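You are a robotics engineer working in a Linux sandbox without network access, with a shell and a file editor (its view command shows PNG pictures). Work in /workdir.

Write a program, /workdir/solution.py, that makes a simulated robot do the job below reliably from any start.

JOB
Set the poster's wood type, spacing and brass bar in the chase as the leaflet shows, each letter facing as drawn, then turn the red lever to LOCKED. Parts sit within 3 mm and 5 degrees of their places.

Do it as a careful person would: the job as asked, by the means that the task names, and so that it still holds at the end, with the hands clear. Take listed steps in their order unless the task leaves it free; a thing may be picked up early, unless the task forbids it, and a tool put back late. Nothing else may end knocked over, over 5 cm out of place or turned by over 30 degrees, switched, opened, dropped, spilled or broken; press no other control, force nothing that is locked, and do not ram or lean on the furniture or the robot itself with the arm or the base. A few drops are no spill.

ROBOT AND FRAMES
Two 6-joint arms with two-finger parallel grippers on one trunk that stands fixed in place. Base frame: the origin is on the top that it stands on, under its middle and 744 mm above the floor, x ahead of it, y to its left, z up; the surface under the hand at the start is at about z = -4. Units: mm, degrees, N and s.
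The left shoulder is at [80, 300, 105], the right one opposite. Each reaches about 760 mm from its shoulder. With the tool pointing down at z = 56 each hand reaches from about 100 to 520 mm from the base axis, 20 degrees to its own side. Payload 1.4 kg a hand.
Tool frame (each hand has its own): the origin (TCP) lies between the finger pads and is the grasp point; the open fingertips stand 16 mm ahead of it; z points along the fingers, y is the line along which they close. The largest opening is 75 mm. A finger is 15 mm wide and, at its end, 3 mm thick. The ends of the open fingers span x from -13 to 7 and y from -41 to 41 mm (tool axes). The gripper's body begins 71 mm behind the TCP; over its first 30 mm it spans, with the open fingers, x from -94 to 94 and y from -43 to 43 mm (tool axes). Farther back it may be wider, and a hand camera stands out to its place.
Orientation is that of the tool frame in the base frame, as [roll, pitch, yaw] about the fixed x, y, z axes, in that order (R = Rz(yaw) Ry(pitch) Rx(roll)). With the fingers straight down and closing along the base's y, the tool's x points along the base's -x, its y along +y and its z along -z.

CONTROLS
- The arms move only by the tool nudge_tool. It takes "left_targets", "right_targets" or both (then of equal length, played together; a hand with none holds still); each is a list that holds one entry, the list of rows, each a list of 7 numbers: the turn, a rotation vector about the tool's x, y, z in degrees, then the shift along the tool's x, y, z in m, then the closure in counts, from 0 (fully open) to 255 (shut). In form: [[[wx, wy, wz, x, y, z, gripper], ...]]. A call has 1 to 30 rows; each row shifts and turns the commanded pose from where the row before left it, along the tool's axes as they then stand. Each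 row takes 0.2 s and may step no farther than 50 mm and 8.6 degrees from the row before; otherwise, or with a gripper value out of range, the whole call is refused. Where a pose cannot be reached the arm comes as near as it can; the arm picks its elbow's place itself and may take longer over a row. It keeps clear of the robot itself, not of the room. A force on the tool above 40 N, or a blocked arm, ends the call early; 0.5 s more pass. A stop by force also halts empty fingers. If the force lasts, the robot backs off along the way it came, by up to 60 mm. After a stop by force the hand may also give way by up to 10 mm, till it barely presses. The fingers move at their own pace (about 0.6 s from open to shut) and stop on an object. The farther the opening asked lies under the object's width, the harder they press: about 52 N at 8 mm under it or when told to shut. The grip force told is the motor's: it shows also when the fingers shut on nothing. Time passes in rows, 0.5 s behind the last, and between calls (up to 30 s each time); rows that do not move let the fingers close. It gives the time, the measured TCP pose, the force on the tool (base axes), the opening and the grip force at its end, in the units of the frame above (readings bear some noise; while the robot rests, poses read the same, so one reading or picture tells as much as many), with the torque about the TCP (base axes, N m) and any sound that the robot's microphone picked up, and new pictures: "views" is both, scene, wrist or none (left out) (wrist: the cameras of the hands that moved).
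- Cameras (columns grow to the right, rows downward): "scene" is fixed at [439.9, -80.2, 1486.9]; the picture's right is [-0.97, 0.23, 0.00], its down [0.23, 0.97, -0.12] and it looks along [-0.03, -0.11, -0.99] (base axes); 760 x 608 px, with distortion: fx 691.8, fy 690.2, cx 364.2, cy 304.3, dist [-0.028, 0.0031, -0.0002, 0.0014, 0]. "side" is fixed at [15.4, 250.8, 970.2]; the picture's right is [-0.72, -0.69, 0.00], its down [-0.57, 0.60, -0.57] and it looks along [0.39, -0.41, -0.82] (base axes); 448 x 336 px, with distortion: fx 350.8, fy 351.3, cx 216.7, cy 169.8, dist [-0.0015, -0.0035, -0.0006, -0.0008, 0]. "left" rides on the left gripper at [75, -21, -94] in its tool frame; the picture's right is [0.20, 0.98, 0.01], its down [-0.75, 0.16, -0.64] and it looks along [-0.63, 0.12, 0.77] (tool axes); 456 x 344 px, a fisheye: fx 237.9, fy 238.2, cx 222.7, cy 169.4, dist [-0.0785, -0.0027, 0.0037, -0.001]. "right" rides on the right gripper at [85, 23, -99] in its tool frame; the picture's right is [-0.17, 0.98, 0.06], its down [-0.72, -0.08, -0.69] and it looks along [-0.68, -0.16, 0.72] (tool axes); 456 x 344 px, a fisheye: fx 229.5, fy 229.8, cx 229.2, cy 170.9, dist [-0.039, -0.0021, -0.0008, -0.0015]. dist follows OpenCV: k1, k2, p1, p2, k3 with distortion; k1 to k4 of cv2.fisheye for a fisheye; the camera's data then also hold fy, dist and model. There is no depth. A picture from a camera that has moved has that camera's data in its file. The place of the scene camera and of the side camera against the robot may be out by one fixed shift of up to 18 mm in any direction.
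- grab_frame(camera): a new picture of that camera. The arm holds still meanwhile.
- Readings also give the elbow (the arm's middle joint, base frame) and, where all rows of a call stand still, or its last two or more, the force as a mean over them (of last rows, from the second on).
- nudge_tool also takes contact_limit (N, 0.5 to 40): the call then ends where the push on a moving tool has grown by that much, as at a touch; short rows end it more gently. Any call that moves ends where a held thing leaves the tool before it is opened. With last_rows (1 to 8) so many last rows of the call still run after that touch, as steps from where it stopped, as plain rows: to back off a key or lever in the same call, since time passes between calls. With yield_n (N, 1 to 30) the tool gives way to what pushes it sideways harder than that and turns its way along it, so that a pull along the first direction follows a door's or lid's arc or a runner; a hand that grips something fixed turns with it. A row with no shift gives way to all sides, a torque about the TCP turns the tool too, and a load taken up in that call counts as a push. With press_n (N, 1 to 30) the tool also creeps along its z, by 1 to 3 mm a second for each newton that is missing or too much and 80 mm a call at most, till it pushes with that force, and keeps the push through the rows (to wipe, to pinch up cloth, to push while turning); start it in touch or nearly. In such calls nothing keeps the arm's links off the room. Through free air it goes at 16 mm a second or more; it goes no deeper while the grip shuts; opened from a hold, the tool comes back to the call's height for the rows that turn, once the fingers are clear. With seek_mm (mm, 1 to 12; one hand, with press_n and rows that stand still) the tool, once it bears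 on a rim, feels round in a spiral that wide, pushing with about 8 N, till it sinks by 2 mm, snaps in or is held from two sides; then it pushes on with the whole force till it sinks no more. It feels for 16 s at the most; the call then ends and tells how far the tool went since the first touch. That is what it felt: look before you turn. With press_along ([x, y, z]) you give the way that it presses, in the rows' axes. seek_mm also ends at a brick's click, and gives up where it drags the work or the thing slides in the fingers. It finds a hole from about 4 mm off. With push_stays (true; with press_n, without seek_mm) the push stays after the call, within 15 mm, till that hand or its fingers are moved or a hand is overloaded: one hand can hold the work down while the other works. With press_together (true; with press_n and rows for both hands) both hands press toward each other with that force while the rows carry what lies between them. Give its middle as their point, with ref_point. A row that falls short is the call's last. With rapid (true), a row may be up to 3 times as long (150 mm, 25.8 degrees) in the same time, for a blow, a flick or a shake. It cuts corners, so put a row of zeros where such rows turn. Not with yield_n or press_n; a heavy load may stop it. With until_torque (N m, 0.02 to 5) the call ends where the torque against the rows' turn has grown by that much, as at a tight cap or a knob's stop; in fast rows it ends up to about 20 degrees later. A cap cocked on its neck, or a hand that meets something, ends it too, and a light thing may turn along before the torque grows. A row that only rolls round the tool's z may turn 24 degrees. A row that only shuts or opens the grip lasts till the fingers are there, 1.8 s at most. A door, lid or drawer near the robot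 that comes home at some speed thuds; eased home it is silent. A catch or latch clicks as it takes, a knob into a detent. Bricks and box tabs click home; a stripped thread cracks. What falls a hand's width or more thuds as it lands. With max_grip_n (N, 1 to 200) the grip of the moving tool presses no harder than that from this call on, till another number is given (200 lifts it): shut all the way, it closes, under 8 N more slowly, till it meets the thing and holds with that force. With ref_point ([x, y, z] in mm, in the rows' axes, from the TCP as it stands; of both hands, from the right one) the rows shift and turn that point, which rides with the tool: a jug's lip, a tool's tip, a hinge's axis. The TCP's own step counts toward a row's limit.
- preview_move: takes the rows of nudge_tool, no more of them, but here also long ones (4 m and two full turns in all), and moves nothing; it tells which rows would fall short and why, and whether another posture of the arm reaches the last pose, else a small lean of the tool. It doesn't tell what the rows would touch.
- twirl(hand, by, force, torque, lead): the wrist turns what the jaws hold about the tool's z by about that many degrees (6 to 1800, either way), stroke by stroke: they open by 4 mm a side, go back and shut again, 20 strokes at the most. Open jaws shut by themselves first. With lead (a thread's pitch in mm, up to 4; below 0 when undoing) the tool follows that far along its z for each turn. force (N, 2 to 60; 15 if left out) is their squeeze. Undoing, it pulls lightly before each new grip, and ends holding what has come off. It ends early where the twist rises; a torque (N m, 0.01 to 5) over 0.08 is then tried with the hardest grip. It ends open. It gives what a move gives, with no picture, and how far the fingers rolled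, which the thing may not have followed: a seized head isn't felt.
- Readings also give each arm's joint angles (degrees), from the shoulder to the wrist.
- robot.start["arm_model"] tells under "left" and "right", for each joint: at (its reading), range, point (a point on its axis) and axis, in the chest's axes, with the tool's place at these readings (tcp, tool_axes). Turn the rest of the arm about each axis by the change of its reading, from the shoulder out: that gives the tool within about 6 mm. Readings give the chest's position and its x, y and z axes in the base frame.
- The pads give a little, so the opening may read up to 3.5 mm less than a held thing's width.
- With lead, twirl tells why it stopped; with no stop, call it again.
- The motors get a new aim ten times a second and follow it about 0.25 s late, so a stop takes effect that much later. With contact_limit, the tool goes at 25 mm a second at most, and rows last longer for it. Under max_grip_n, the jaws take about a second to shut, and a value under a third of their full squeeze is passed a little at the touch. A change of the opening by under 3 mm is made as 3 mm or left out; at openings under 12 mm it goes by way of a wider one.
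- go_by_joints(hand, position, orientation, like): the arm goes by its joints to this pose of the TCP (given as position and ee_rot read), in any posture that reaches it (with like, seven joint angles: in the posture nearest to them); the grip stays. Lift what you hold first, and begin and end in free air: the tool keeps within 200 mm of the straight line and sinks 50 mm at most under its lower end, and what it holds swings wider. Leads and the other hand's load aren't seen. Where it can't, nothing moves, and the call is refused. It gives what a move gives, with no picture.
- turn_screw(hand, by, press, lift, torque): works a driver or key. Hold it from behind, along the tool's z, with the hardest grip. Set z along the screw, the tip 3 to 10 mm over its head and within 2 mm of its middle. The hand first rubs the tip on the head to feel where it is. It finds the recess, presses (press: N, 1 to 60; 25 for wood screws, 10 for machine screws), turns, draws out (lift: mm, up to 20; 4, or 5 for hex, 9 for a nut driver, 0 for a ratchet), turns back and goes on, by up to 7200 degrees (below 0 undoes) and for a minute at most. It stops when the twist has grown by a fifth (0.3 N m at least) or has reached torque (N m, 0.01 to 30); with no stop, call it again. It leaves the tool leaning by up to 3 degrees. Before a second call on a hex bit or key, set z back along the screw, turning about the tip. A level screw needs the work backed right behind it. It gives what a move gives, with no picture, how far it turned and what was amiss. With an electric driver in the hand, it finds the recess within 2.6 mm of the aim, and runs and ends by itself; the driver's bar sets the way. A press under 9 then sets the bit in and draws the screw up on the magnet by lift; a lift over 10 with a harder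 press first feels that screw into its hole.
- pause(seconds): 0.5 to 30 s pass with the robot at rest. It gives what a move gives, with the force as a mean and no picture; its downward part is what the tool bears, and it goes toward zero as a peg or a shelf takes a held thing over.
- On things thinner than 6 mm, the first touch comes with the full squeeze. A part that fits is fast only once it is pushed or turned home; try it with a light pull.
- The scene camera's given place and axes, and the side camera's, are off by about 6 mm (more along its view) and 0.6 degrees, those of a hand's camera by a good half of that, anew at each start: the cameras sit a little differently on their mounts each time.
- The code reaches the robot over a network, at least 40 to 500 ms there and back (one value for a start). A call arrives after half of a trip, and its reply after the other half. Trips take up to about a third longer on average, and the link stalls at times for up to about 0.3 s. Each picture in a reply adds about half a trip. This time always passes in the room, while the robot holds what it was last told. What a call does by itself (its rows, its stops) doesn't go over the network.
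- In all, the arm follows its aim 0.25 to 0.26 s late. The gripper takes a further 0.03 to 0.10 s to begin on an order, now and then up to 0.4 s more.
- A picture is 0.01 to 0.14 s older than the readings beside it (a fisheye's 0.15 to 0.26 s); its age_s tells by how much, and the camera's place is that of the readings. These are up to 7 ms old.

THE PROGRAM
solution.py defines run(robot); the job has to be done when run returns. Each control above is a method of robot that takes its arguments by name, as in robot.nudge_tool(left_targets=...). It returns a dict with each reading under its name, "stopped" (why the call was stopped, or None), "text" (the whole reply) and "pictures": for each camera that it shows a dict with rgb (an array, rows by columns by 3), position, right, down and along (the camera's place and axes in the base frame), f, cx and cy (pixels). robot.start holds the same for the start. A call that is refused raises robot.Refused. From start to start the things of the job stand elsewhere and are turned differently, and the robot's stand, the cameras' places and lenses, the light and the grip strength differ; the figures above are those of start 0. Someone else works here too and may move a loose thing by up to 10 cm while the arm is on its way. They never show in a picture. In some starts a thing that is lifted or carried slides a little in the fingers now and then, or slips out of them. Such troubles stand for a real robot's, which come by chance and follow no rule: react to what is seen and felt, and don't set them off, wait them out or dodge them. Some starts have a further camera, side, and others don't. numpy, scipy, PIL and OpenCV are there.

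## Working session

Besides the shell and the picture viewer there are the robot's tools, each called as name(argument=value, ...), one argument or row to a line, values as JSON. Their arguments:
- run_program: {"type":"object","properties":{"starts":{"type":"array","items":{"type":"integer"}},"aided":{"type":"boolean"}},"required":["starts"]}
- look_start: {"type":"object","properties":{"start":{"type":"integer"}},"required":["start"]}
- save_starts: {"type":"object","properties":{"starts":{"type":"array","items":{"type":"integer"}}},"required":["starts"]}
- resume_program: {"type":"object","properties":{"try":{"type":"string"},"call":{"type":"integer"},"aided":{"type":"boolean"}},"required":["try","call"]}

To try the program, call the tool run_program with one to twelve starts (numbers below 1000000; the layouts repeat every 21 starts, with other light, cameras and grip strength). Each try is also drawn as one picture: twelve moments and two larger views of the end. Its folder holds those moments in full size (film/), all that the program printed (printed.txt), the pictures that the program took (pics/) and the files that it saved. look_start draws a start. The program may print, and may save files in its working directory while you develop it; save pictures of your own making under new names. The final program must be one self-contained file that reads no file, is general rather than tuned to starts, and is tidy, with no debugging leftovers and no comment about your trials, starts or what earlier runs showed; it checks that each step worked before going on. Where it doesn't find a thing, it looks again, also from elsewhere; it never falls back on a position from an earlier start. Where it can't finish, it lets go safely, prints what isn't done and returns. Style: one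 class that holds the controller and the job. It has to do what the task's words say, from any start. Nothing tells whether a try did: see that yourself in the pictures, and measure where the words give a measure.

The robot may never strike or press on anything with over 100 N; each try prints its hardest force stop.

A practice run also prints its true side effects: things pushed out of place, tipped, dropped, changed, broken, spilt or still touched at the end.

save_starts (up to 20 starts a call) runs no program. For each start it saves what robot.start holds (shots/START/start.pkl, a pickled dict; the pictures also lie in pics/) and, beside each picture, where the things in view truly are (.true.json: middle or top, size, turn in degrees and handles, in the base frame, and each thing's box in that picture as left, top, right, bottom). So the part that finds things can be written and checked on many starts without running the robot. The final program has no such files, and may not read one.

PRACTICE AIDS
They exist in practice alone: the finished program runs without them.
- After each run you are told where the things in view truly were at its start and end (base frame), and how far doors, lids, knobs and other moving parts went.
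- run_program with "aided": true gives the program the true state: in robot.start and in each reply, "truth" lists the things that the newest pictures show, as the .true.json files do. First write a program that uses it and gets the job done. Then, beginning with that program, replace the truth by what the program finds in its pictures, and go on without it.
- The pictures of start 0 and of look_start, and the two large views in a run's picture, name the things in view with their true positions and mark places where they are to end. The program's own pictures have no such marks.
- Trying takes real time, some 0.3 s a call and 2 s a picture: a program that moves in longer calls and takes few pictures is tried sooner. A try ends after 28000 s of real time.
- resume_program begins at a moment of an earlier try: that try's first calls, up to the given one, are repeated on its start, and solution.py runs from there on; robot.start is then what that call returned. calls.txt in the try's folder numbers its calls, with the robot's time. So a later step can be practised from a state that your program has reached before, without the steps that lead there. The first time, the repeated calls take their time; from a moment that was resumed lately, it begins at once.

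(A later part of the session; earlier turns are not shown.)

```bash
cd /workdir && cat src/p6_job.py
```

```text
    def stance(self, spot, yaws, opening, margin=8):
        """An arm and a tool pose with the fingertips at a spot; the arm at work and its present turn come first."""
        options = [(abs(tilt) / 10 + 2 * arm.parked + abs(wrap(yaw - yaw_of(self.tool(arm)))) / 2, arm,
                    shift(*spot) @ turn(z=yaw) @ upright(tilt)) for arm in self.arms for yaw in yaws for tilt in TILTS]
        for _, arm, tool in sorted(options, key=lambda option: option[0]):
            if self.reaches(arm, tool, opening, margin):
                arm.opening = opening
                return arm, tool
        raise RuntimeError('a place is out of reach')

    def look_at(self, spot):
        arm, tool = self.stance(at_height(spot[:2], 15), np.arange(8) * 45 * DEG, WIDEST, 15)
        self.travel(arm, shift(z=HOVER) @ tool)
        return arm, self.look(arm)

    def inspect(self, arm, view, part):
        """Finds what a loose part is and how it lies against the hand, and what lies round it. Away from the
        chase, a small offset is taken for the arm's error."""
        sighted = norm(part.pose[:2, 3]) < 180 * self.scale and self.sight_chase(arm, view)
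        own, family = screened(view, self.low_things(part), self.box(part)), next(f for f in FAMILIES if part.kind in f)
        fits = [self.refit(view, part)] + identify(own, apply(part.pose, (0, 0, -self.box(part)[1][2])), 20, family)
        fit = max((fit for fit in fits if fit and fit.misfit < 0.35), key=lambda fit: fit.gain, default=None)
        if fit is None:
            self.loose = [other for other in self.loose if other is not part]
            self.take_in(view)
            raise RuntimeError(f'the {part.kind} is not where it was')
        error = (part.pose - fit.pose)[:3, 3]
        fix = shift(z=error[2]) if sighted or norm(error[:2]) > 15 else shift(*error)
        part.kind, part.pose, part.sure = fit.kind, self.grounded(fix @ fit.pose, part), True
        arm.fix, view.pose = fix @ arm.fix, fix @ view.pose
        self.take_in(view, part)

    def search(self, kind):
        """Looks for a missing part, step by step: from above, at parts it may be taken for, over the whole table."""
        for swing in (120, 90, 140):
            yield self.survey(swing)
        kinds = [part.kind for part in self.parts()]
        spare = {kind for kind in kinds if kinds.count(kind) > sum(slot.kind == kind for slot in self.slots)}
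        doubtful = [part for part in self.loose if not part.sure and part.kind in GLYPH and kind in GLYPH]
        for part in sorted(doubtful, key=lambda part: (part.kind not in spare, kind not in part.rivals)):
            with contextlib.suppress(RuntimeError):
                self.inspect(*self.look_at(part.pose[:3, 3]), part)
            yield
        for spot in sorted(self.table_spots(130), key=norm):
            with contextlib.suppress(RuntimeError):
                self.take_in(self.look_at(spot)[1])
            yield

    def find(self, kind):
        for _ in itertools.chain([None], self.search(kind)):
            parts = [part for part in self.loose if part.kind == kind]
            if parts:
                return sorted(parts, key=lambda part: (len(part.failed), norm(part.pose[:2, 3])))
        raise RuntimeError(f'the {kind} is nowhere to be seen')

    # ------------------------------------------------------------ planning

    def lay_out(self):
        """The forme's slots. A line is built up from one wall, so that its wider end piece comes last."""
        far = INNER[0]
        for kinds in FORME:
            side = 1 if SIZE[kinds[0]][0] > SIZE[kinds[-1]][0] else -1
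            edge, line = INNER[1], []
            for kind in kinds[::-side]:
                half = HALF[kind]
                pose = rescaled(shift(far - half[1], side * (edge - half[0]), half[2]) @ turn(z=-90 * DEG), self.scale)
                line.append(Record(kind=kind, pose=pose, side=side, before=line[-1] if line else None,
                                   last=len(line) == len(kinds) - 1, part=None, home=False))
                edge -= 2 * half[0]
            far -= SIZE[kinds[0]][1]
            self.lines.append(line)
            self.slots += line

    def way_in(self, slot):
        """A part's poses on its way in: come down beside its place, moved up to its neighbour, and laid down.
        It is laid short of its slot, which leaves room for the far finger."""
        away = shift(y=-slot.side)[:3, 3]
        rest = shift(-5 if slot.kind == 'bar' else -SHORT * self.scale) @ slot.pose
        if SIZE[slot.kind][0] < 20:
            rest = shift(*11 * away) @ rest
            return shift(z=4) @ rest, shift(z=4) @ rest, rest
        if slot.kind in STRIPS:
            touch = shift(z=WALL_TOP * self.scale) @ rest @ turn(y=-slot.side * 4 * DEG)
        else:
            touch = shift(z=WALL_TOP * self.scale + 2.5 if slot.last else 3.5) @ rest
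        gap = (slot.before.part.pose - slot.before.pose)[:3, 3] @ away if slot.before else 0
        return shift(*(max(gap, 0) + 5) * away) @ touch, touch, rest

    def grips(self, part, skews=(0,)):
        """Ways to hold a part, the plain ones first. The seat is the part's pose in the tool's frame."""
        half, found = self.box(part)[1], []
        tips = (10.5, 13.5) if part.kind in GLYPH else (5.5, 8.5)
        offsets = (0, 14, -14, 22, -22, 35, -35) if part.kind in STRIPS else (0, 3, -3, 6, -6, 10, -10)
        for side, skew, tilt, offset, tip in itertools.product(range(4), skews, TILTS, offsets, tips):
            width, length = 2 * half[1 - side % 2], half[side % 2]
            span = (width + 20 * abs(np.sin(skew * DEG))) / np.cos(skew * DEG)
            if span < WIDEST - 8 and abs(offset) < length - 5:
                tool = (turn(z=side * 90 * DEG) @ shift(offset, 0, tip * self.scale - half[2]) @ turn(z=skew * DEG)
                        @ upright(tilt))
                cost = abs(tilt / 10) ** 1.5 + 3 * abs(offset) / length + (tip - tips[0]) / 1.5 + abs(skew) / 3
                found.append(Record(seat=inv(tool), side=side, skew=skew, tilt=tilt, width=width, span=span, cost=cost))
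        return sorted(found, key=lambda grip: grip.cost)

    @staticmethod
    def leeway(grip, pose, things):
        """How far each finger can stand off a part that lies among things; 0 if there is no room."""
        tool = pose @ inv(grip.seat)
        return next((gap for gap in (8, 5, 3) if all(finger_clearance(tool, grip.span + k * gap, things) > gap / 3
                                                     for k in (2, 1))), 0)

    def ways_to_take(self, part, skews):
        """The arms and grips that can take a part from where it lies, best first."""
        things = [box for box in self.low_things(part) if box_distance(part.pose[:3, 3], box) < 110]
        grips, beyond = [], set()
        for grip in self.grips(part, skews):
            gap = self.leeway(grip, part.pose, things)
            grip.cost += (8 - gap) ** 2 / 6 + 2 * part.failed.count(grip.side)
            grip.opening = min(grip.span + 2 * gap, WIDEST)
            grips += [grip] * (gap > 0)
        for arm, grip in sorted(itertools.product(self.arms, grips), key=lambda way: way[1].cost + way[0].parked / 2):
            alike = (arm.hand, grip.side, grip.skew, grip.tilt, round(grip.seat[0, 3] / 14))
            if alike not in beyond and self.reaches(arm, part.pose @ inv(grip.seat), grip.opening):
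                yield arm, grip
            else:
                beyond.add(alike)

    def admits(self, slot, arm, seat, gap=2):
        """Whether a part that is held so can be brought to its slot."""
        if abs(seat[1, 1]) < 0.9:
            return False
        tools = [pose @ inv(seat) for pose in self.way_in(slot)]
        things = self.walls() + self.lever_boxes()
        if slot.before:
            things.append((slot.before.pose, HALF[slot.before.kind] * self.scale + (0, 30, 0)))
        opening = SIZE[slot.kind][1] * self.scale + 6
        return (all(finger_clearance(tool, opening, things) > gap for tool in tools)
                and all(self.reaches(arm, shift(z=tools[2][2, 3] - tool[2, 3]) @ tool, opening) for tool in tools[::2]))

    @staticmethod
    def seats(kind, seat):
        """The seat, and for a part that looks the same when turned round, that one too."""
        return [seat, seat @ turn(z=np.pi)][:1 + (kind in EITHER_WAY)]

    def table_spots(self, step):
        grid = np.stack(np.meshgrid(np.arange(-400, 400, step), np.arange(-700, 700, step)), -1).reshape(-1, 2)
        return grid[self.on_table(grid) > 50]

    def free_places(self, part, arms):
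        """Poses on the bare table for a part, the handiest for these arms first."""
        half, things = self.box(part)[1], self.low_things(part) + self.tall_things()
        things.append((np.eye(4), at_height(INNER * self.scale, 20)))
        spots = at_height(self.table_spots(25), half[2] - BED * self.scale)
        room = np.min([box_distance(spots, box) for box in things], 0)
        far = np.max([np.abs(norm((spots - apply(arm.base, arm.chain.point[0]))[:, :2], axis=1) - 320) for arm in arms], 0)
        cost = np.maximum(far, 80) + norm(spots, axis=1) / 5 - 2 * np.minimum(room, 70)
        for k in [k for k in np.argsort(cost) if room[k] > half[1] + 18 and far[k] < 260][:25]:
            for yaw in np.arange(12) * 30 * DEG:
                pose = shift(*spots[k]) @ turn(z=yaw)
                outline = dense(box_corners((pose, half))[:4], 8)
                if clearance(outline, things) > 16 and self.on_table(outline).min() > 25:
                    yield pose

    def plan(self, part, slot=None):
        """An arm and a grip to take a part with, and where to lay it if that grip can't bring it to the slot."""
        takes, sets = {}, {}
        for arm, grip in self.ways_to_take(part, (0,)):
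            if takes and grip.cost > min(best.cost for _, best in takes.values()) + 4.5:
                break
            takes.setdefault((arm.hand, grip.side), (arm, grip))
            if slot and any(self.admits(slot, arm, seat) for seat in self.seats(part.kind, grip.seat)):
                return arm, grip, None
        takes = list(takes.values()) or list(itertools.islice(self.ways_to_take(part, (12, -12, 24, -24)), 2))
        for grip, arm in itertools.product(self.grips(part) if slot and takes else [], self.arms):
            if sets and grip.cost > min(best.cost for _, best in sets.values()) + 2:
                break
            if (arm.hand, grip.side) not in sets and self.admits(slot, arm, grip.seat):
                sets[arm.hand, grip.side] = arm, grip
        pairs = itertools.product(takes, sets.values()) if slot else zip(takes, takes)
        for (arm, grip), (setter, hold) in sorted(pairs, key=lambda pair: pair[0][1].cost + pair[1][1].cost)[:12]:
            for pose in self.free_places(part, (arm, setter)):
                visits = [(arm, inv(grip.seat))] + [(setter, turn(z=a) @ inv(hold.seat)) for a in (-0.15, 0.15)]
                if all(self.reaches(visitor, pose @ tool, WIDEST, 12) for visitor, tool in visits):
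                    return arm, grip, pose
        return None

    # ------------------------------------------------------------ handling

    def rise(self, arm, height=HOVER):
        """Lifts the hand straight up until the fingers and their load are at a height."""
        for _ in range(3):
            lowest = self.room(arm, arm.q, [])[1]
            if lowest < height - 7:
                self.line(arm, shift(z=height - lowest) @ self.tool(arm))

    def pick(self, arm, part, grip):
        kind, planned = part.kind, part.pose
        arm.opening = grip.opening
        self.travel(arm, shift(z=HOVER) @ planned @ inv(grip.seat))
        self.inspect(arm, self.look(arm), part)
        part.pose = min(self.seats(kind, part.pose), key=lambda pose: norm(between(planned, pose)[3:]))
        moved, gap = between(planned, part.pose), self.leeway(grip, part.pose, self.low_things(part))
        if part.kind != kind or norm(moved[:3]) > 10 or norm(moved[3:]) > 12 * DEG or not gap:
            raise RuntimeError(f'the {kind} does not lie as it seemed to')
        part.failed.append(grip.side)
        tool = part.pose @ inv(grip.seat)
        arm.opening = min(grip.opening, grip.span + 2 * gap)
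        self.settle(arm, shift(z=18) @ tool, within=gap / 3)
        self.settle(arm, tool)
        self.grip(arm, 0)
        if not grip.width - 5 < arm.width < grip.span + 2:
            raise RuntimeError(f'the fingers did not close on the {kind}')
        moved = between(inv(grip.seat), inv(part.pose) @ self.tool(arm)) * (1, 0, 1, 0, 1, 0)
        part.seat, part.width, part.failed = inv(twist(moved)) @ grip.seat, grip.width, []
        arm.load, self.loose = part, [other for other in self.loose if other is not part]
        self.rise(arm)

    def plain_ground(self, arm, tool):
        """A pose near this one from which the hand's camera sees the load against bare ground."""
        outline = dense(box_corners((tool @ arm.load.seat, self.box(arm.load)[1] + 5)), 3)
        way = outline - (tool @ arm.mount)[:3, 3]
        ground = np.vstack([outline + way * (z - outline[:, 2:]) / np.minimum(way[:, 2:], -1) for z in (0, 15)])
        steps = at_height(list(itertools.product(range(-135, 46, 15), range(-90, 91, 15))), 0)
        things = self.low_things() + self.cards
        clutter = (np.min([box_distance(ground + steps[:, None], box) for box in things], 0) < 4).mean(1)
        for step in steps[np.argsort(norm(steps, axis=1) + 900 * clutter)]:
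            if self.reaches(arm, shift(*step[:2], -HOVER) @ tool, arm.load.width, 12):
                return shift(*step) @ tool
        return tool

    def sight_load(self, arm, view):
        """Finds whether the part has slid in the fingers, and how far."""
        part, tool = arm.load, self.tool(arm)
        sigma = np.r_[np.abs(part.seat[:3, :3].T) @ (5, 0.5, 2), np.abs(part.seat[:3, :3].T) @ (0.003, 0.06, 0.003)]
        fit = fit_part(view, part.kind, tool @ part.seat, sigma, (3, 3, 2, 1.5, 1, 0.7, 0.7, 0.7))
        if fit is None or fit.misfit > 0.35:
            raise RuntimeError(f'the {part.kind} does not sit well in the fingers')
        slid = between(inv(part.seat), inv(fit.pose) @ tool) * (1, 0, 1, 0, 1, 0)
        if part.kind in STRIPS or norm(slid[:3]) > 3 or norm(slid[3:]) > 4 * DEG:
            part.seat = inv(twist(slid)) @ part.seat

    def let_go(self, arm, rest, gap):
        """Opens the fingers from a part that is down, and lifts the hand."""
        part = arm.load
        self.relax(arm)
        part.pose = rest
        part.pose, arm.load = self.grounded(self.tool(arm) @ part.seat, part), None
        self.loose.append(part)
        self.grip(arm, min(arm.width + 1 + 2 * gap, WIDEST))
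        self.rise(arm, HOVER + 8)

    def put_down(self, arm, rest):
        part = arm.load
        self.travel(arm, shift(z=HOVER) @ rest @ inv(part.seat))
        with contextlib.suppress(RuntimeError):
            self.sight_load(arm, self.look(arm))
        self.settle(arm, shift(z=7) @ rest @ inv(part.seat), within=3)
        self.line(arm, shift(z=-7) @ rest @ inv(part.seat), pace=2, force=(0, 0, 0))
        self.let_go(arm, rest, 7)

    def insert(self, arm, slot):
        """Lays the held part in the chase, up against its neighbour."""
        part, (entry, touch, rest) = arm.load, self.way_in(slot)
        part.seat = max(self.seats(part.kind, part.seat), key=lambda seat: sum(
            self.admits(slot, arm, seat, gap) for gap in (-1, 1.5)))
        self.travel(arm, self.plain_ground(arm, shift(z=HOVER + rest[2, 3] - entry[2, 3]) @ entry @ inv(part.seat)))
        view = self.look(arm)
        self.sight_chase(arm, view)
        self.sight_load(arm, view)
        if not self.admits(slot, arm, part.seat, 0):
            raise RuntimeError(f'the {part.kind} has slid too far in the fingers')
        hold, sideways = inv(part.seat), slot.side * (entry[1, 3] != touch[1, 3])
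        self.settle(arm, shift(z=34 + rest[2, 3] - entry[2, 3]) @ entry @ hold, within=2)
        self.settle(arm, entry @ hold, within=1.2 if slot.last else 1.5)
        if sideways:
            self.line(arm, touch @ hold, pace=2, force=(0, 3 * sideways, 0))
        self.line(arm, shift(z=-4) @ rest @ hold, pace=2, force=(0, 1.5 * sideways, 0))
        if box_corners((self.tool(arm) @ part.seat, self.box(part)[1]))[:4, 2].max() > 5:
            raise RuntimeError(f'the {part.kind} does not go down')
        self.let_go(arm, rest, 4)
        slot.part = self.loose.pop()
        if sideways and slot.before:
            slot.before.part.pose[1, 3] = slot.before.pose[1, 3]
        arm.opening = WIDEST
        self.check(arm, [slot])

    def check(self, arm, slots):
        """Looks where the parts of these slots lie."""
        view = self.look(arm)
        self.sight_chase(arm, view)
        view.doubt = 0.5
        for slot in slots:
            fit = self.refit(view, slot.part)
            if plausible(fit):
                slot.part.pose = self.grounded(fit.pose, slot.part)

    def fill(self, slot):
        for part in self.find(slot.kind):
            plan = self.plan(part, slot)
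            if plan:
                arm, grip, place = plan
                self.pick(arm, part, grip)
                return self.insert(arm, slot) if place is None else self.put_down(arm, place)
        raise RuntimeError(f'the {slot.kind} cannot be taken')

    def push(self, slot, across):
        """Pushes a part toward the far wall with the shut fingertips."""
        half, tip = self.box(slot.part)[1], (12.5 if slot.kind in GLYPH else 7) * self.scale
        behind, y = slot.part.pose[0, 3] - half[1] - 10, slot.part.pose[1, 3] + across
        edge = INNER[1] * self.scale - 13
        arm, tool = self.stance((behind, np.clip(y, -edge, edge), tip), (np.pi / 2, -np.pi / 2), 0)
        above = shift(z=22 * self.scale + 8 - tip) @ tool
        way = between(self.tool(arm), above)
        if norm(way[:3]) > 90 or norm(way[3:]) > 25 * DEG:
            for other in self.arms:
                self.rise(other)
            self.travel(arm, shift(z=HOVER) @ tool)
        self.settle(arm, above, within=2.5)
        self.settle(arm, tool, within=2.5)
        self.line(arm, shift(slot.pose[0, 3] - half[1] - 3.5 - behind) @ tool, pace=4, force=(4, 0, 0))
        slot.part.pose[0, 3] = apply(self.tool(arm), PAD)[0] + 3.5 + half[1]
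        back = shift(slot.part.pose[0, 3] - half[1] - 8 - behind)
        self.line(arm, back @ tool, pace=3)
        self.line(arm, back @ above)
        return arm

    def push_home(self, line):
        for slot in line:
            for across in (35, -35) if slot.kind in STRIPS else (0,):
                arm = self.push(slot, across * self.scale)
        self.rise(arm)
        self.check(self.look_at(line[0].pose[:3, 3] * (1, 0, 0))[0], line)
        for slot in line:
            miss = between(slot.pose, slot.part.pose)
            slot.home = abs(miss[1]) < 2 and abs(wrap(miss[5], np.pi)) < 3 * DEG

    def sight_lever(self, view):
        angles = np.arange(90, 275) * DEG
        spokes = np.linspace(16, 32, 9)[:, None, None] * np.c_[np.cos(angles), np.sin(angles)]
        rgb = sample(view.image, pixels(view, at_height(PIVOT + spokes, LEVER_TOP - 4) * self.scale))
        red = ((rgb[..., 0] - rgb[..., 1]) / (rgb.sum(2) + 0.1)).mean(0)
        if red.max() < 0.08:
            raise RuntimeError('the lever is not in sight')
        self.lever = np.average(angles, weights=np.maximum(red - red.max() / 2, 0))

    def turn_lever(self):
        """Grips the lever and turns it toward LOCKED, harder where it resists, until it stops."""
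        self.sight_lever(self.look_at(PIVOT * self.scale)[1])
        angles, best = np.arange(self.lever, LOCKED + 20 * DEG, 10 * DEG), (1, None, None)
        for tilt, arm, side in itertools.product(TILTS, self.arms, (np.pi, 0)):
            hold = shift(26 * self.scale, 0, 10.5 * self.scale) @ turn(z=side) @ upright(tilt)
            span = len(list(itertools.takewhile(lambda a: self.reaches(arm, self.lever_pose(a) @ hold, 22), angles)))
            best = max(best, (span, arm, hold), key=lambda option: option[0])
        span, arm, hold = best
        if arm is None:
            raise RuntimeError('the lever is out of reach')
        tool = self.lever_pose(self.lever) @ hold
        arm.opening = 22
        self.travel(arm, shift(z=HOVER) @ tool)
        self.settle(arm, shift(z=15) @ tool, within=2.5)
        self.settle(arm, tool)
        self.grip(arm, 0)
        effort = 0
        while effort <= 12 and self.lever < angles[span - 1] - 5 * DEG:
            before, goal = self.lever, min(self.lever + 15 * DEG, angles[span - 1])
            self.line(arm, self.lever_pose(goal) @ hold, force=effort * self.lever_pose(before)[:3, 1],
                      torque=(0, 0, 25 * effort))
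            pad = apply(self.tool(arm) @ inv(hold), (26 * self.scale, 0, 14 * self.scale))[:2] - PIVOT * self.scale
            self.lever = np.arctan2(pad[1], pad[0]) % (2 * np.pi)
            say('LEVER', self.lever / DEG, yaw_of(self.tool(arm) @ inv(hold)) % (2 * np.pi) / DEG, norm(pad), effort)
            effort += 3 * (self.lever - before < 3 * DEG)
        self.relax(arm)
        self.grip(arm, 22)
        self.rise(arm)
        self.sight_lever(self.look_at(PIVOT * self.scale)[1])
        self.locked = self.lever > LOCKED - 8 * DEG

    # ----------------------------------------------------------------- job

    def recover(self):
        """Gets the hands empty and up after a step that went wrong."""
        for arm in self.arms:
            if arm.parked:
                continue
            self.relax(arm)
            lost = arm.load and arm.width < arm.load.width - 6
            if lost:
                arm.load = None
            if not arm.load and arm.opening == 0 and arm.width > 3:
                self.grip(arm, min(arm.width + 10, WIDEST))
            self.rise(arm)
            if arm.load:
                hold = inv(arm.load.seat)
                place = next((pose for pose in self.free_places(arm.load, [arm]) if self.reaches(arm, pose @ hold, WIDEST)), None)
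                if place is None:
                    raise RuntimeError(f'there is no place to lay the {arm.load.kind}')
                self.put_down(arm, place)
            if lost:
                self.survey()

    def next_step(self):
        for line in self.lines:
            for slot in line:
                if not slot.part:
                    return self.fill(slot)
            if not all(slot.home for slot in line):
                return self.push_home(line)
        return self.turn_lever()

    def progress(self):
        return sum(bool(slot.part) + slot.home for slot in self.slots)

    def work(self):
        best, tries, trouble = 0, 0, None
        while not self.locked:
            try:
                if trouble:
                    self.recover()
                trouble = None
                self.next_step()
            except (RuntimeError, self.robot.Refused) as error:
                trouble = error
                say('TROUBLE', error)
            best, tries = (self.progress(), 0) if self.progress() > best else (best, tries + 1)
            if tries > 5:
                raise RuntimeError(trouble or 'a step does not succeed')

    def run(self):
        try:
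            self.find_workplace()
            self.lay_out()
            self.survey()
            self.work()
        except (RuntimeError, self.robot.Refused) as error:
            undone = [slot.kind for slot in self.slots if not slot.home]
            print(f'Stopped: {error}. Not set: {", ".join(undone)}. The lever is not locked.')
        for arm in self.arms:
            with contextlib.suppress(RuntimeError, self.robot.Refused):
                self.recover()
                self.park(arm)
```

```bash
cd /workdir && cat src/p1_geometry.py src/p2_edges.py src/p3_cards.py
```

```text
# ---------------------------------------------------------------- geometry


def rot(vector):
    return cv2.Rodrigues(np.asarray(vector, float).reshape(3, 1))[0]


def rotvec(R):
    return Rotation.from_matrix(R).as_rotvec()


def frame(R=None, p=(0, 0, 0)):
    T = np.eye(4)
    if R is not None:
        T[:3, :3] = R
    T[:3, 3] = p
    return T


def shift(x=0, y=0, z=0):
    return frame(None, (x, y, z))


def turn(x=0, y=0, z=0):
    return frame(rot((x, y, z)))


def twist(x):
    return frame(rot(x[3:6]), x[:3])


def inv(T):
    return frame(T[:3, :3].T, -T[:3, :3].T @ T[:3, 3])


def rescaled(T, factor):
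    return frame(T[:3, :3], T[:3, 3] * factor)


def apply(T, points):
    return np.asarray(points, float) @ T[:3, :3].T + T[:3, 3]


def between(A, B):
    """The shift and the turn that lead from A to B, in A's axes."""
    D = inv(A) @ B
    return np.r_[D[:3, 3], rotvec(D[:3, :3])]


def wrap(angle, period=2 * np.pi):
    return (angle + period / 2) % period - period / 2


def yaw_of(T):
    return np.arctan2(-T[0, 1], T[1, 1])


def axes_frame(axes, position):
    U, _, V = np.linalg.svd(np.array(axes, float).T)
    return frame(U @ V, position)


def at_height(xy, z):
    xy = np.asarray(xy, float)
    return np.concatenate([xy, np.full(xy.shape[:-1] + (1,), z)], -1)


def dense(ring, n):
    """A closed ring of points with each side cut into n."""
    t = np.arange(n)[:, None] / n
    return (ring[:, None] * (1 - t) + np.roll(ring, -1, 0)[:, None] * t).reshape(-1, 3)


def box_distance(points, box):
    """Distance of points from a box (pose of its middle, half sizes); negative inside."""
    pose, half = box
    d = np.abs((points - pose[:3, 3]) @ pose[:3, :3]) - half
    return norm(np.maximum(d, 0), axis=-1) + np.minimum(d.max(-1), 0)


# -------------------------------------------------------------- kinematics


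def make_chain(start, hand):
    model = start['arm_model'][hand]
    chest = axes_frame(start['chest axes'], start['chest position'])
    axis = np.array(model['axis'], float)[JOINTS] @ chest[:3, :3].T
    limits = np.radians(model['range'])[JOINTS]
    limits[2, 0] = max(limits[2, 0], STRETCHED)
    return Record(at=np.radians(model['at'])[JOINTS], range=limits,
                  point=apply(chest, np.array(model['point'], float)[JOINTS]),
                  axis=axis / norm(axis, axis=1)[:, None],
                  tool=chest @ axes_frame(model['tool_axes'], model['tcp']))


def links(chain, q):
    """The tool's pose, and a point and the axis of each joint."""
    R, p = np.eye(3), np.zeros(3)
    points, axes = np.zeros((6, 3)), np.zeros((6, 3))
    for j in range(6):
        points[j], axes[j] = R @ chain.point[j] + p, R @ chain.axis[j]
        R = R @ rot(chain.axis[j] * (q[j] - chain.at[j]))
        p = points[j] - R @ chain.point[j]
    return frame(R, p) @ chain.tool, points, axes


def forward(chain, q):
    return links(chain, q)[0]


def inverse(chain, goal, seed=None):
    """Joint angles for a tool pose, near the seed or else with the elbow up; None if there are none."""
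    if seed is None:
        wrist = apply(goal, WRIST) - chain.point[0]
        bearing, sense = np.arctan2(wrist[1], wrist[0]), np.sign(chain.axis[0][2])
        seed = [sense * bearing, 0.35, 1.5, 1.2, np.pi / 2, sense * wrap(bearing - yaw_of(goal))]
    q, weight = np.array(seed, float), np.array([1, 1, 1, 200, 200, 200.0])
    for _ in range(20):
        T, points, axes = links(chain, q)
        error = weight * np.r_[goal[:3, 3] - T[:3, 3], rotvec(goal[:3, :3] @ T[:3, :3].T)]
        if np.abs(error).max() < 1e-2:
            q[5] = wrap(q[5])
            return q
        J = np.vstack([np.cross(axes, T[:3, 3] - points).T, axes.T]) * weight[:, None]
        step = np.linalg.solve(J.T @ J + np.eye(6), J.T @ error)
        q += step * min(1, 0.5 / np.abs(step).max())
    return None


# ----------------------------------------------------------------- cameras


def project(lens, P):
    """Pixels of points given in the camera's frame."""
    k = lens['dist']
    if lens['model'] == 'fisheye':
        r = np.hypot(P[..., 0], P[..., 1]) + 1e-12
        t = np.minimum(np.arctan2(r, P[..., 2]), 1.5)
        gain = t * np.polyval([*k[3::-1], 1], t * t) / r
        x, y = P[..., 0] * gain, P[..., 1] * gain
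    else:
        z = np.maximum(P[..., 2], np.hypot(P[..., 0], P[..., 1]) / 1.5 + 1e-6)
        x, y = distort(k, P[..., 0] / z, P[..., 1] / z)
    return np.stack([lens['f'] * x + lens['cx'], lens['fy'] * y + lens['cy']], -1)


def distort(k, a, b):
    r2 = a * a + b * b
    gain = 1 + r2 * (k[0] + r2 * (k[1] + r2 * k[4]))
    return (a * gain + 2 * k[2] * a * b + k[3] * (r2 + 2 * a * a),
            b * gain + k[2] * (r2 + 2 * b * b) + 2 * k[3] * a * b)


def rays(lens, uv):
    """Directions of pixels, in the camera's frame."""
    uv, k = np.asarray(uv, float), lens['dist']
    x, y = (uv[..., 0] - lens['cx']) / lens['f'], (uv[..., 1] - lens['cy']) / lens['fy']
    if lens['model'] == 'fisheye':
        t = d = np.hypot(x, y) + 1e-12
        for _ in range(10):
            t = np.minimum(d / np.polyval([*k[3::-1], 1], t * t), 1.5)
        return np.stack([x * np.sin(t) / d, y * np.sin(t) / d, np.cos(t)], -1)
    a, b = x, y
    for _ in range(8):
        u, v = distort(k, a, b)
        a, b = a + x - u, b + y - v
    d = np.stack([a, b, np.ones_like(a)], -1)
    return d / norm(d, axis=-1, keepdims=True)


def pixels(view, points):
    return project(view.lens, apply(inv(view.pose), points))


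def on_plane(view, uv, z):
    """Where pixels meet the level plane at z; far away for those that look up."""
    d = rays(view.lens, uv) @ view.pose[:3, :3].T
    return view.pose[:3, 3] + d * ((z - view.pose[2, 3]) / np.minimum(d[..., 2], -1e-3))[..., None]


def sample(image, uv, border=0):
    uv = np.asarray(uv, np.float32)
    return cv2.remap(image, uv[..., 0], uv[..., 1], cv2.INTER_LINEAR, borderValue=(border,) * 3)


def blur(image, sigma):
    return cv2.GaussianBlur(np.asarray(image, np.float32), (0, 0), sigma)


def disc(radius):
    return cv2.getStructuringElement(cv2.MORPH_ELLIPSE, (2 * int(radius) + 1,) * 2)


def grow(mask, radius):
    return cv2.dilate(mask.astype(np.uint8), disc(radius)) > 0


# ------------------------------------------------- dark edges: chase, fingers


def find_edges(view, T, P, along, outward, reach):
    """The dark-to-light edges near the projected points: pixels, normals, found, in sight."""
    u = project(view.lens, apply(T, P))
    t = project(view.lens, apply(T, P + 0.1 * along)) - u
    t /= norm(t, axis=1)[:, None] + 1e-12
    n = np.c_[-t[:, 1], t[:, 0]]
    n *= np.sign((n * (project(view.lens, apply(T, P + 0.1 * outward)) - u)).sum(1))[:, None]
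    s = np.arange(-reach - 4, reach + 4.01, 0.5)
    line = u[:, None] + n[:, None] * s[None, :, None]
    profile = sum(sample(view.gray, line + k * t[:, None]) for k in (-1, 0, 1)) / 3
    hidden = maximum_filter1d(sample(view.hidden.astype(np.float32), line, 1) > 0, 11, axis=1)
    slope = 2 * gaussian_filter1d(profile, 1.6, axis=1, order=1)
    score = np.where(hidden | (np.roll(profile, 6, axis=1) > 0.5), 0, slope)
    score[:, :7] = score[:, -7:] = 0
    i, row = np.clip(score.argmax(1), 1, len(s) - 2), np.arange(len(u))
    a, b, c = slope[row, i - 1], slope[row, i], slope[row, i + 1]
    offset = s[i] + 0.25 * (a - c) / np.minimum(a - 2 * b + c, -1e-9)
    in_sight = ~hidden[:, len(s) // 2]
    found = in_sight & (score[row, i] > 0.035) & (b >= a) & (b >= c)
    return u + n * np.where(found, offset + EDGE_BIAS, 0)[:, None], n, found, in_sight


def pose_jacobian(lens, T, P):
    """Pixels of a thing's points, and how they go with its shift and turn in its own axes."""
    Q = apply(T, P)
    u = project(lens, Q)
    A = np.stack([(project(lens, Q + 0.01 * T[:3, k]) - u) / 0.01 for k in range(3)], -1)
    return u, np.concatenate([A, np.cross(P[:, None], A)], -1)


def fit_edges(view, camera, edges, sigma, reaches):
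    """Refines a camera's pose against a dark thing; sigma is the doubt in it, in the camera's axes."""
    x, prior, to_camera = np.zeros(6), np.diag(1 / np.square(sigma)), inv(camera)
    for reach in reaches:
        P, along, outward = edges((camera @ inv(twist(x)))[:3, 3])
        P, along, outward = apply(to_camera, P), along @ camera[:3, :3], outward @ camera[:3, :3]
        seen, n, found, in_sight = find_edges(view, twist(x), P, along, outward, reach)
        for spread in (reach / 2, reach / 4, reach / 6, reach / 6):
            u, J = pose_jacobian(view.lens, twist(x), P)
            J, miss = np.einsum('ni,nij->nj', n, J), ((u - seen) * n).sum(1)
            weight = found / (spread ** 2 + miss ** 2)
            info = J.T @ (J * weight[:, None])
            x -= np.linalg.solve(info + prior, J.T @ (weight * miss) + prior @ x)
    hits = (found & (np.abs(miss) < 0.7)).sum()
    return Record(pose=camera @ inv(twist(x)), info=info, hits=hits, share=hits / max(in_sight.sum(), 1))


def chase_edges(eye):
    """Points on the inner and outer outline of the chase's frame as the eye sees it, in units."""
    P, along, outward = [], [], []
    for side, outer in itertools.product(range(4), (0, 1)):
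        n, t, sense = NORMALS[side], NORMALS[(side + 1) % 4], 2 * outer - 1
        away, length = np.roll(INNER + outer * WALL, side)
        face_shows = (eye @ n - away) * sense > 0
        for k in np.linspace(-0.9, 0.9, int(length / 2.5)):
            labelled = side == 2 and abs(k) > 0.22 and not face_shows
            if not labelled:
                P.append(n * away + t * length * k + [0, 0, WALL_FOOT * outer if face_shows else WALL_TOP])
                along.append(t)
                outward.append(n * sense)
    return np.array(P), np.array(along), np.array(outward)


def top_view(view, image, z, half, step, border=0):
    """The image as it lies on a level plane round the origin; rows run along x."""
    grid = np.stack(np.meshgrid(*[np.arange(-h, h + step / 2, step) for h in half], indexing='ij'), -1)
    return sample(image, pixels(view, at_height(grid, z)), border), grid


def find_chase(view, span, swing):
    """The camera's rough pose, in units, against the dark frame that fits best round the origin."""
    step, best = 4, (-1, None, None)
    gray = np.where(view.hidden, 0.6, np.minimum(view.gray, 0.8)).astype(np.float32)
    gray, grid = top_view(view, gray, 10, (span + 160,) * 2, step, 0.6)
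    within = (np.abs(grid).max(-1) <= span).astype(np.uint8)
    local = np.stack(np.meshgrid(*[np.arange(-50, 51) * step] * 2, indexing='ij'), -1)
    for scale, yaw in itertools.product(np.arange(0.85, 1.3, 0.04), np.arange(-swing, swing + 1, 3) * DEG):
        depth = (np.abs(local @ turn(z=yaw)[:2, :2]) / scale - INNER).max(-1)
        wall, bed, round_it = (depth > 0) & (depth < WALL), depth < -3, np.abs(depth - WALL - 9) < 6
        pattern = bed / bed.sum() / 2 + round_it / round_it.sum() / 2 - wall / wall.sum()
        _, score, _, (column, row) = cv2.minMaxLoc(cv2.filter2D(gray, -1, pattern), within)
        if score > best[0]:
            best = (score, shift(*grid[row, column], 10 - WALL_TOP * scale) @ turn(z=yaw), scale)
    return rescaled(inv(best[1]) @ view.pose, 1 / best[2])


def finger_edges(_eye):
    """Points on the outline of the fully open fingers as the hand's camera sees it."""
    lines = [((7.27, 1.98, 13.7), (7.29, 6.67, -12.77), np.linspace(0.08, 0.92, 10), (0, 1, 0)),
             ((7.29, 6.67, -12.77), (7.36, 18.79, -42), np.linspace(0.08, 0.85, 12), (0, 1, 0)),
             ((-1.9, -0.78, 15.53), (-15.61, -0.76, 0.39), np.linspace(0.25, 0.8, 4), (0, -1, 0)),
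             ((-15.61, -0.76, 0.39), (-56.81, 2, -45), np.linspace(0.05, 0.9, 16), (0, -1, 0)),
             ((7.27, 0, 13.7), (7.27, 1.98, 13.7), (0.3, 0.5), (0, 0, 1))]
    one = np.array([(a + t * np.subtract(b, a) + (0, WIDEST / 2, 0), np.subtract(b, a) / 10, outward)
                    for a, b, shares, outward in lines for t in shares])
    return np.concatenate([one, one * (1, -1, 1)]).transpose(1, 0, 2)


@functools.lru_cache(maxsize=64)
def finger_points(opening):
    """Points on the surface of each finger."""
    z = np.array([15.5, 12, 8, 4, 0, -4, -8, -13, -20, -30, -43, -57, -71])
    back, thick = (np.interp(-z, -FINGER[:, 0], FINGER[:, k]) for k in (1, 2))
    one = np.array([(x, opening / 2 + y, z[i]) for i in range(len(z))
                    for x in np.linspace(back[i], FINGER_FRONT, 4) for y in (0, thick[i])])
    return np.array([one, one * (1, -1, 1)])


@functools.lru_cache(maxsize=None)
def upright(tilt):
    """The tool's pose with its fingertips on the origin, pointing down and by tilt degrees ahead."""
    T = turn(y=np.pi - tilt * DEG)
    return shift(-apply(T, PAD)[0], 0, -apply(T, finger_points(0))[..., 2].min()) @ T


def clearance(points, boxes):
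    middle = points.reshape(-1, 3).mean(0)
    return min([50] + [box_distance(points, box).min() for box in boxes if box_distance(middle, box) < 130])


def finger_clearance(tool, opening, boxes):
    return clearance(apply(tool, finger_points(opening)), boxes)


def find_cards(view):
    """The leaning cards in an overhead view, as boxes."""
    step = 6
    gray = np.where(view.hidden, 0.65, np.clip(blur(view.gray, 1), 0.45, 0.8)).astype(np.float32)
    rise, across = np.meshgrid(np.arange(-24, 372, step), np.arange(-900, 900, step), indexing='ij')
    plane = np.stack([0 * rise, across, rise], -1)
    patterns = []
    for (k, (width, height, patches)), size in itertools.product(enumerate(CARDS), np.arange(0.76, 1.13, 0.04)):
        middle = int(size * width / 2 / step)
        a, b = np.meshgrid(np.arange(-middle, middle + 1) * step / size, rise[rise[:, 0] < size * height, 0] / size)
        dark = np.any([(np.abs(a - x) < w / 2) & (np.abs(b - y) < h / 2) for x, y, w, h in patches], 0)
        patterns.append((k, middle, np.array([3, size * width / 2, size * height / 2]), blur(~dark, 0.7)))
    best = {}
    for x, yaw in itertools.product(range(40, 360, 7), np.arange(-24, 25, 3) * DEG):
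        foot = turn(z=yaw) @ shift(x) @ turn(y=CARD_LEAN)
        face = sample(gray, pixels(view, apply(foot, plane)), 0.65)
        for k, middle, half, pattern in patterns:
            score = cv2.matchTemplate(face[:len(pattern)], pattern, cv2.TM_CCOEFF_NORMED)[0]
            if score.max() > best.get(k, [0.4])[0]:
                best[k] = (score.max(), (foot @ shift(0, across[0, score.argmax() + middle], half[2]), half))
    return [box for _, box in best.values()]


def box_corners(box):
    pose, half = box
    return apply(pose, np.vstack([at_height(CORNERS, -1), at_height(CORNERS, 1)]) * half)
```

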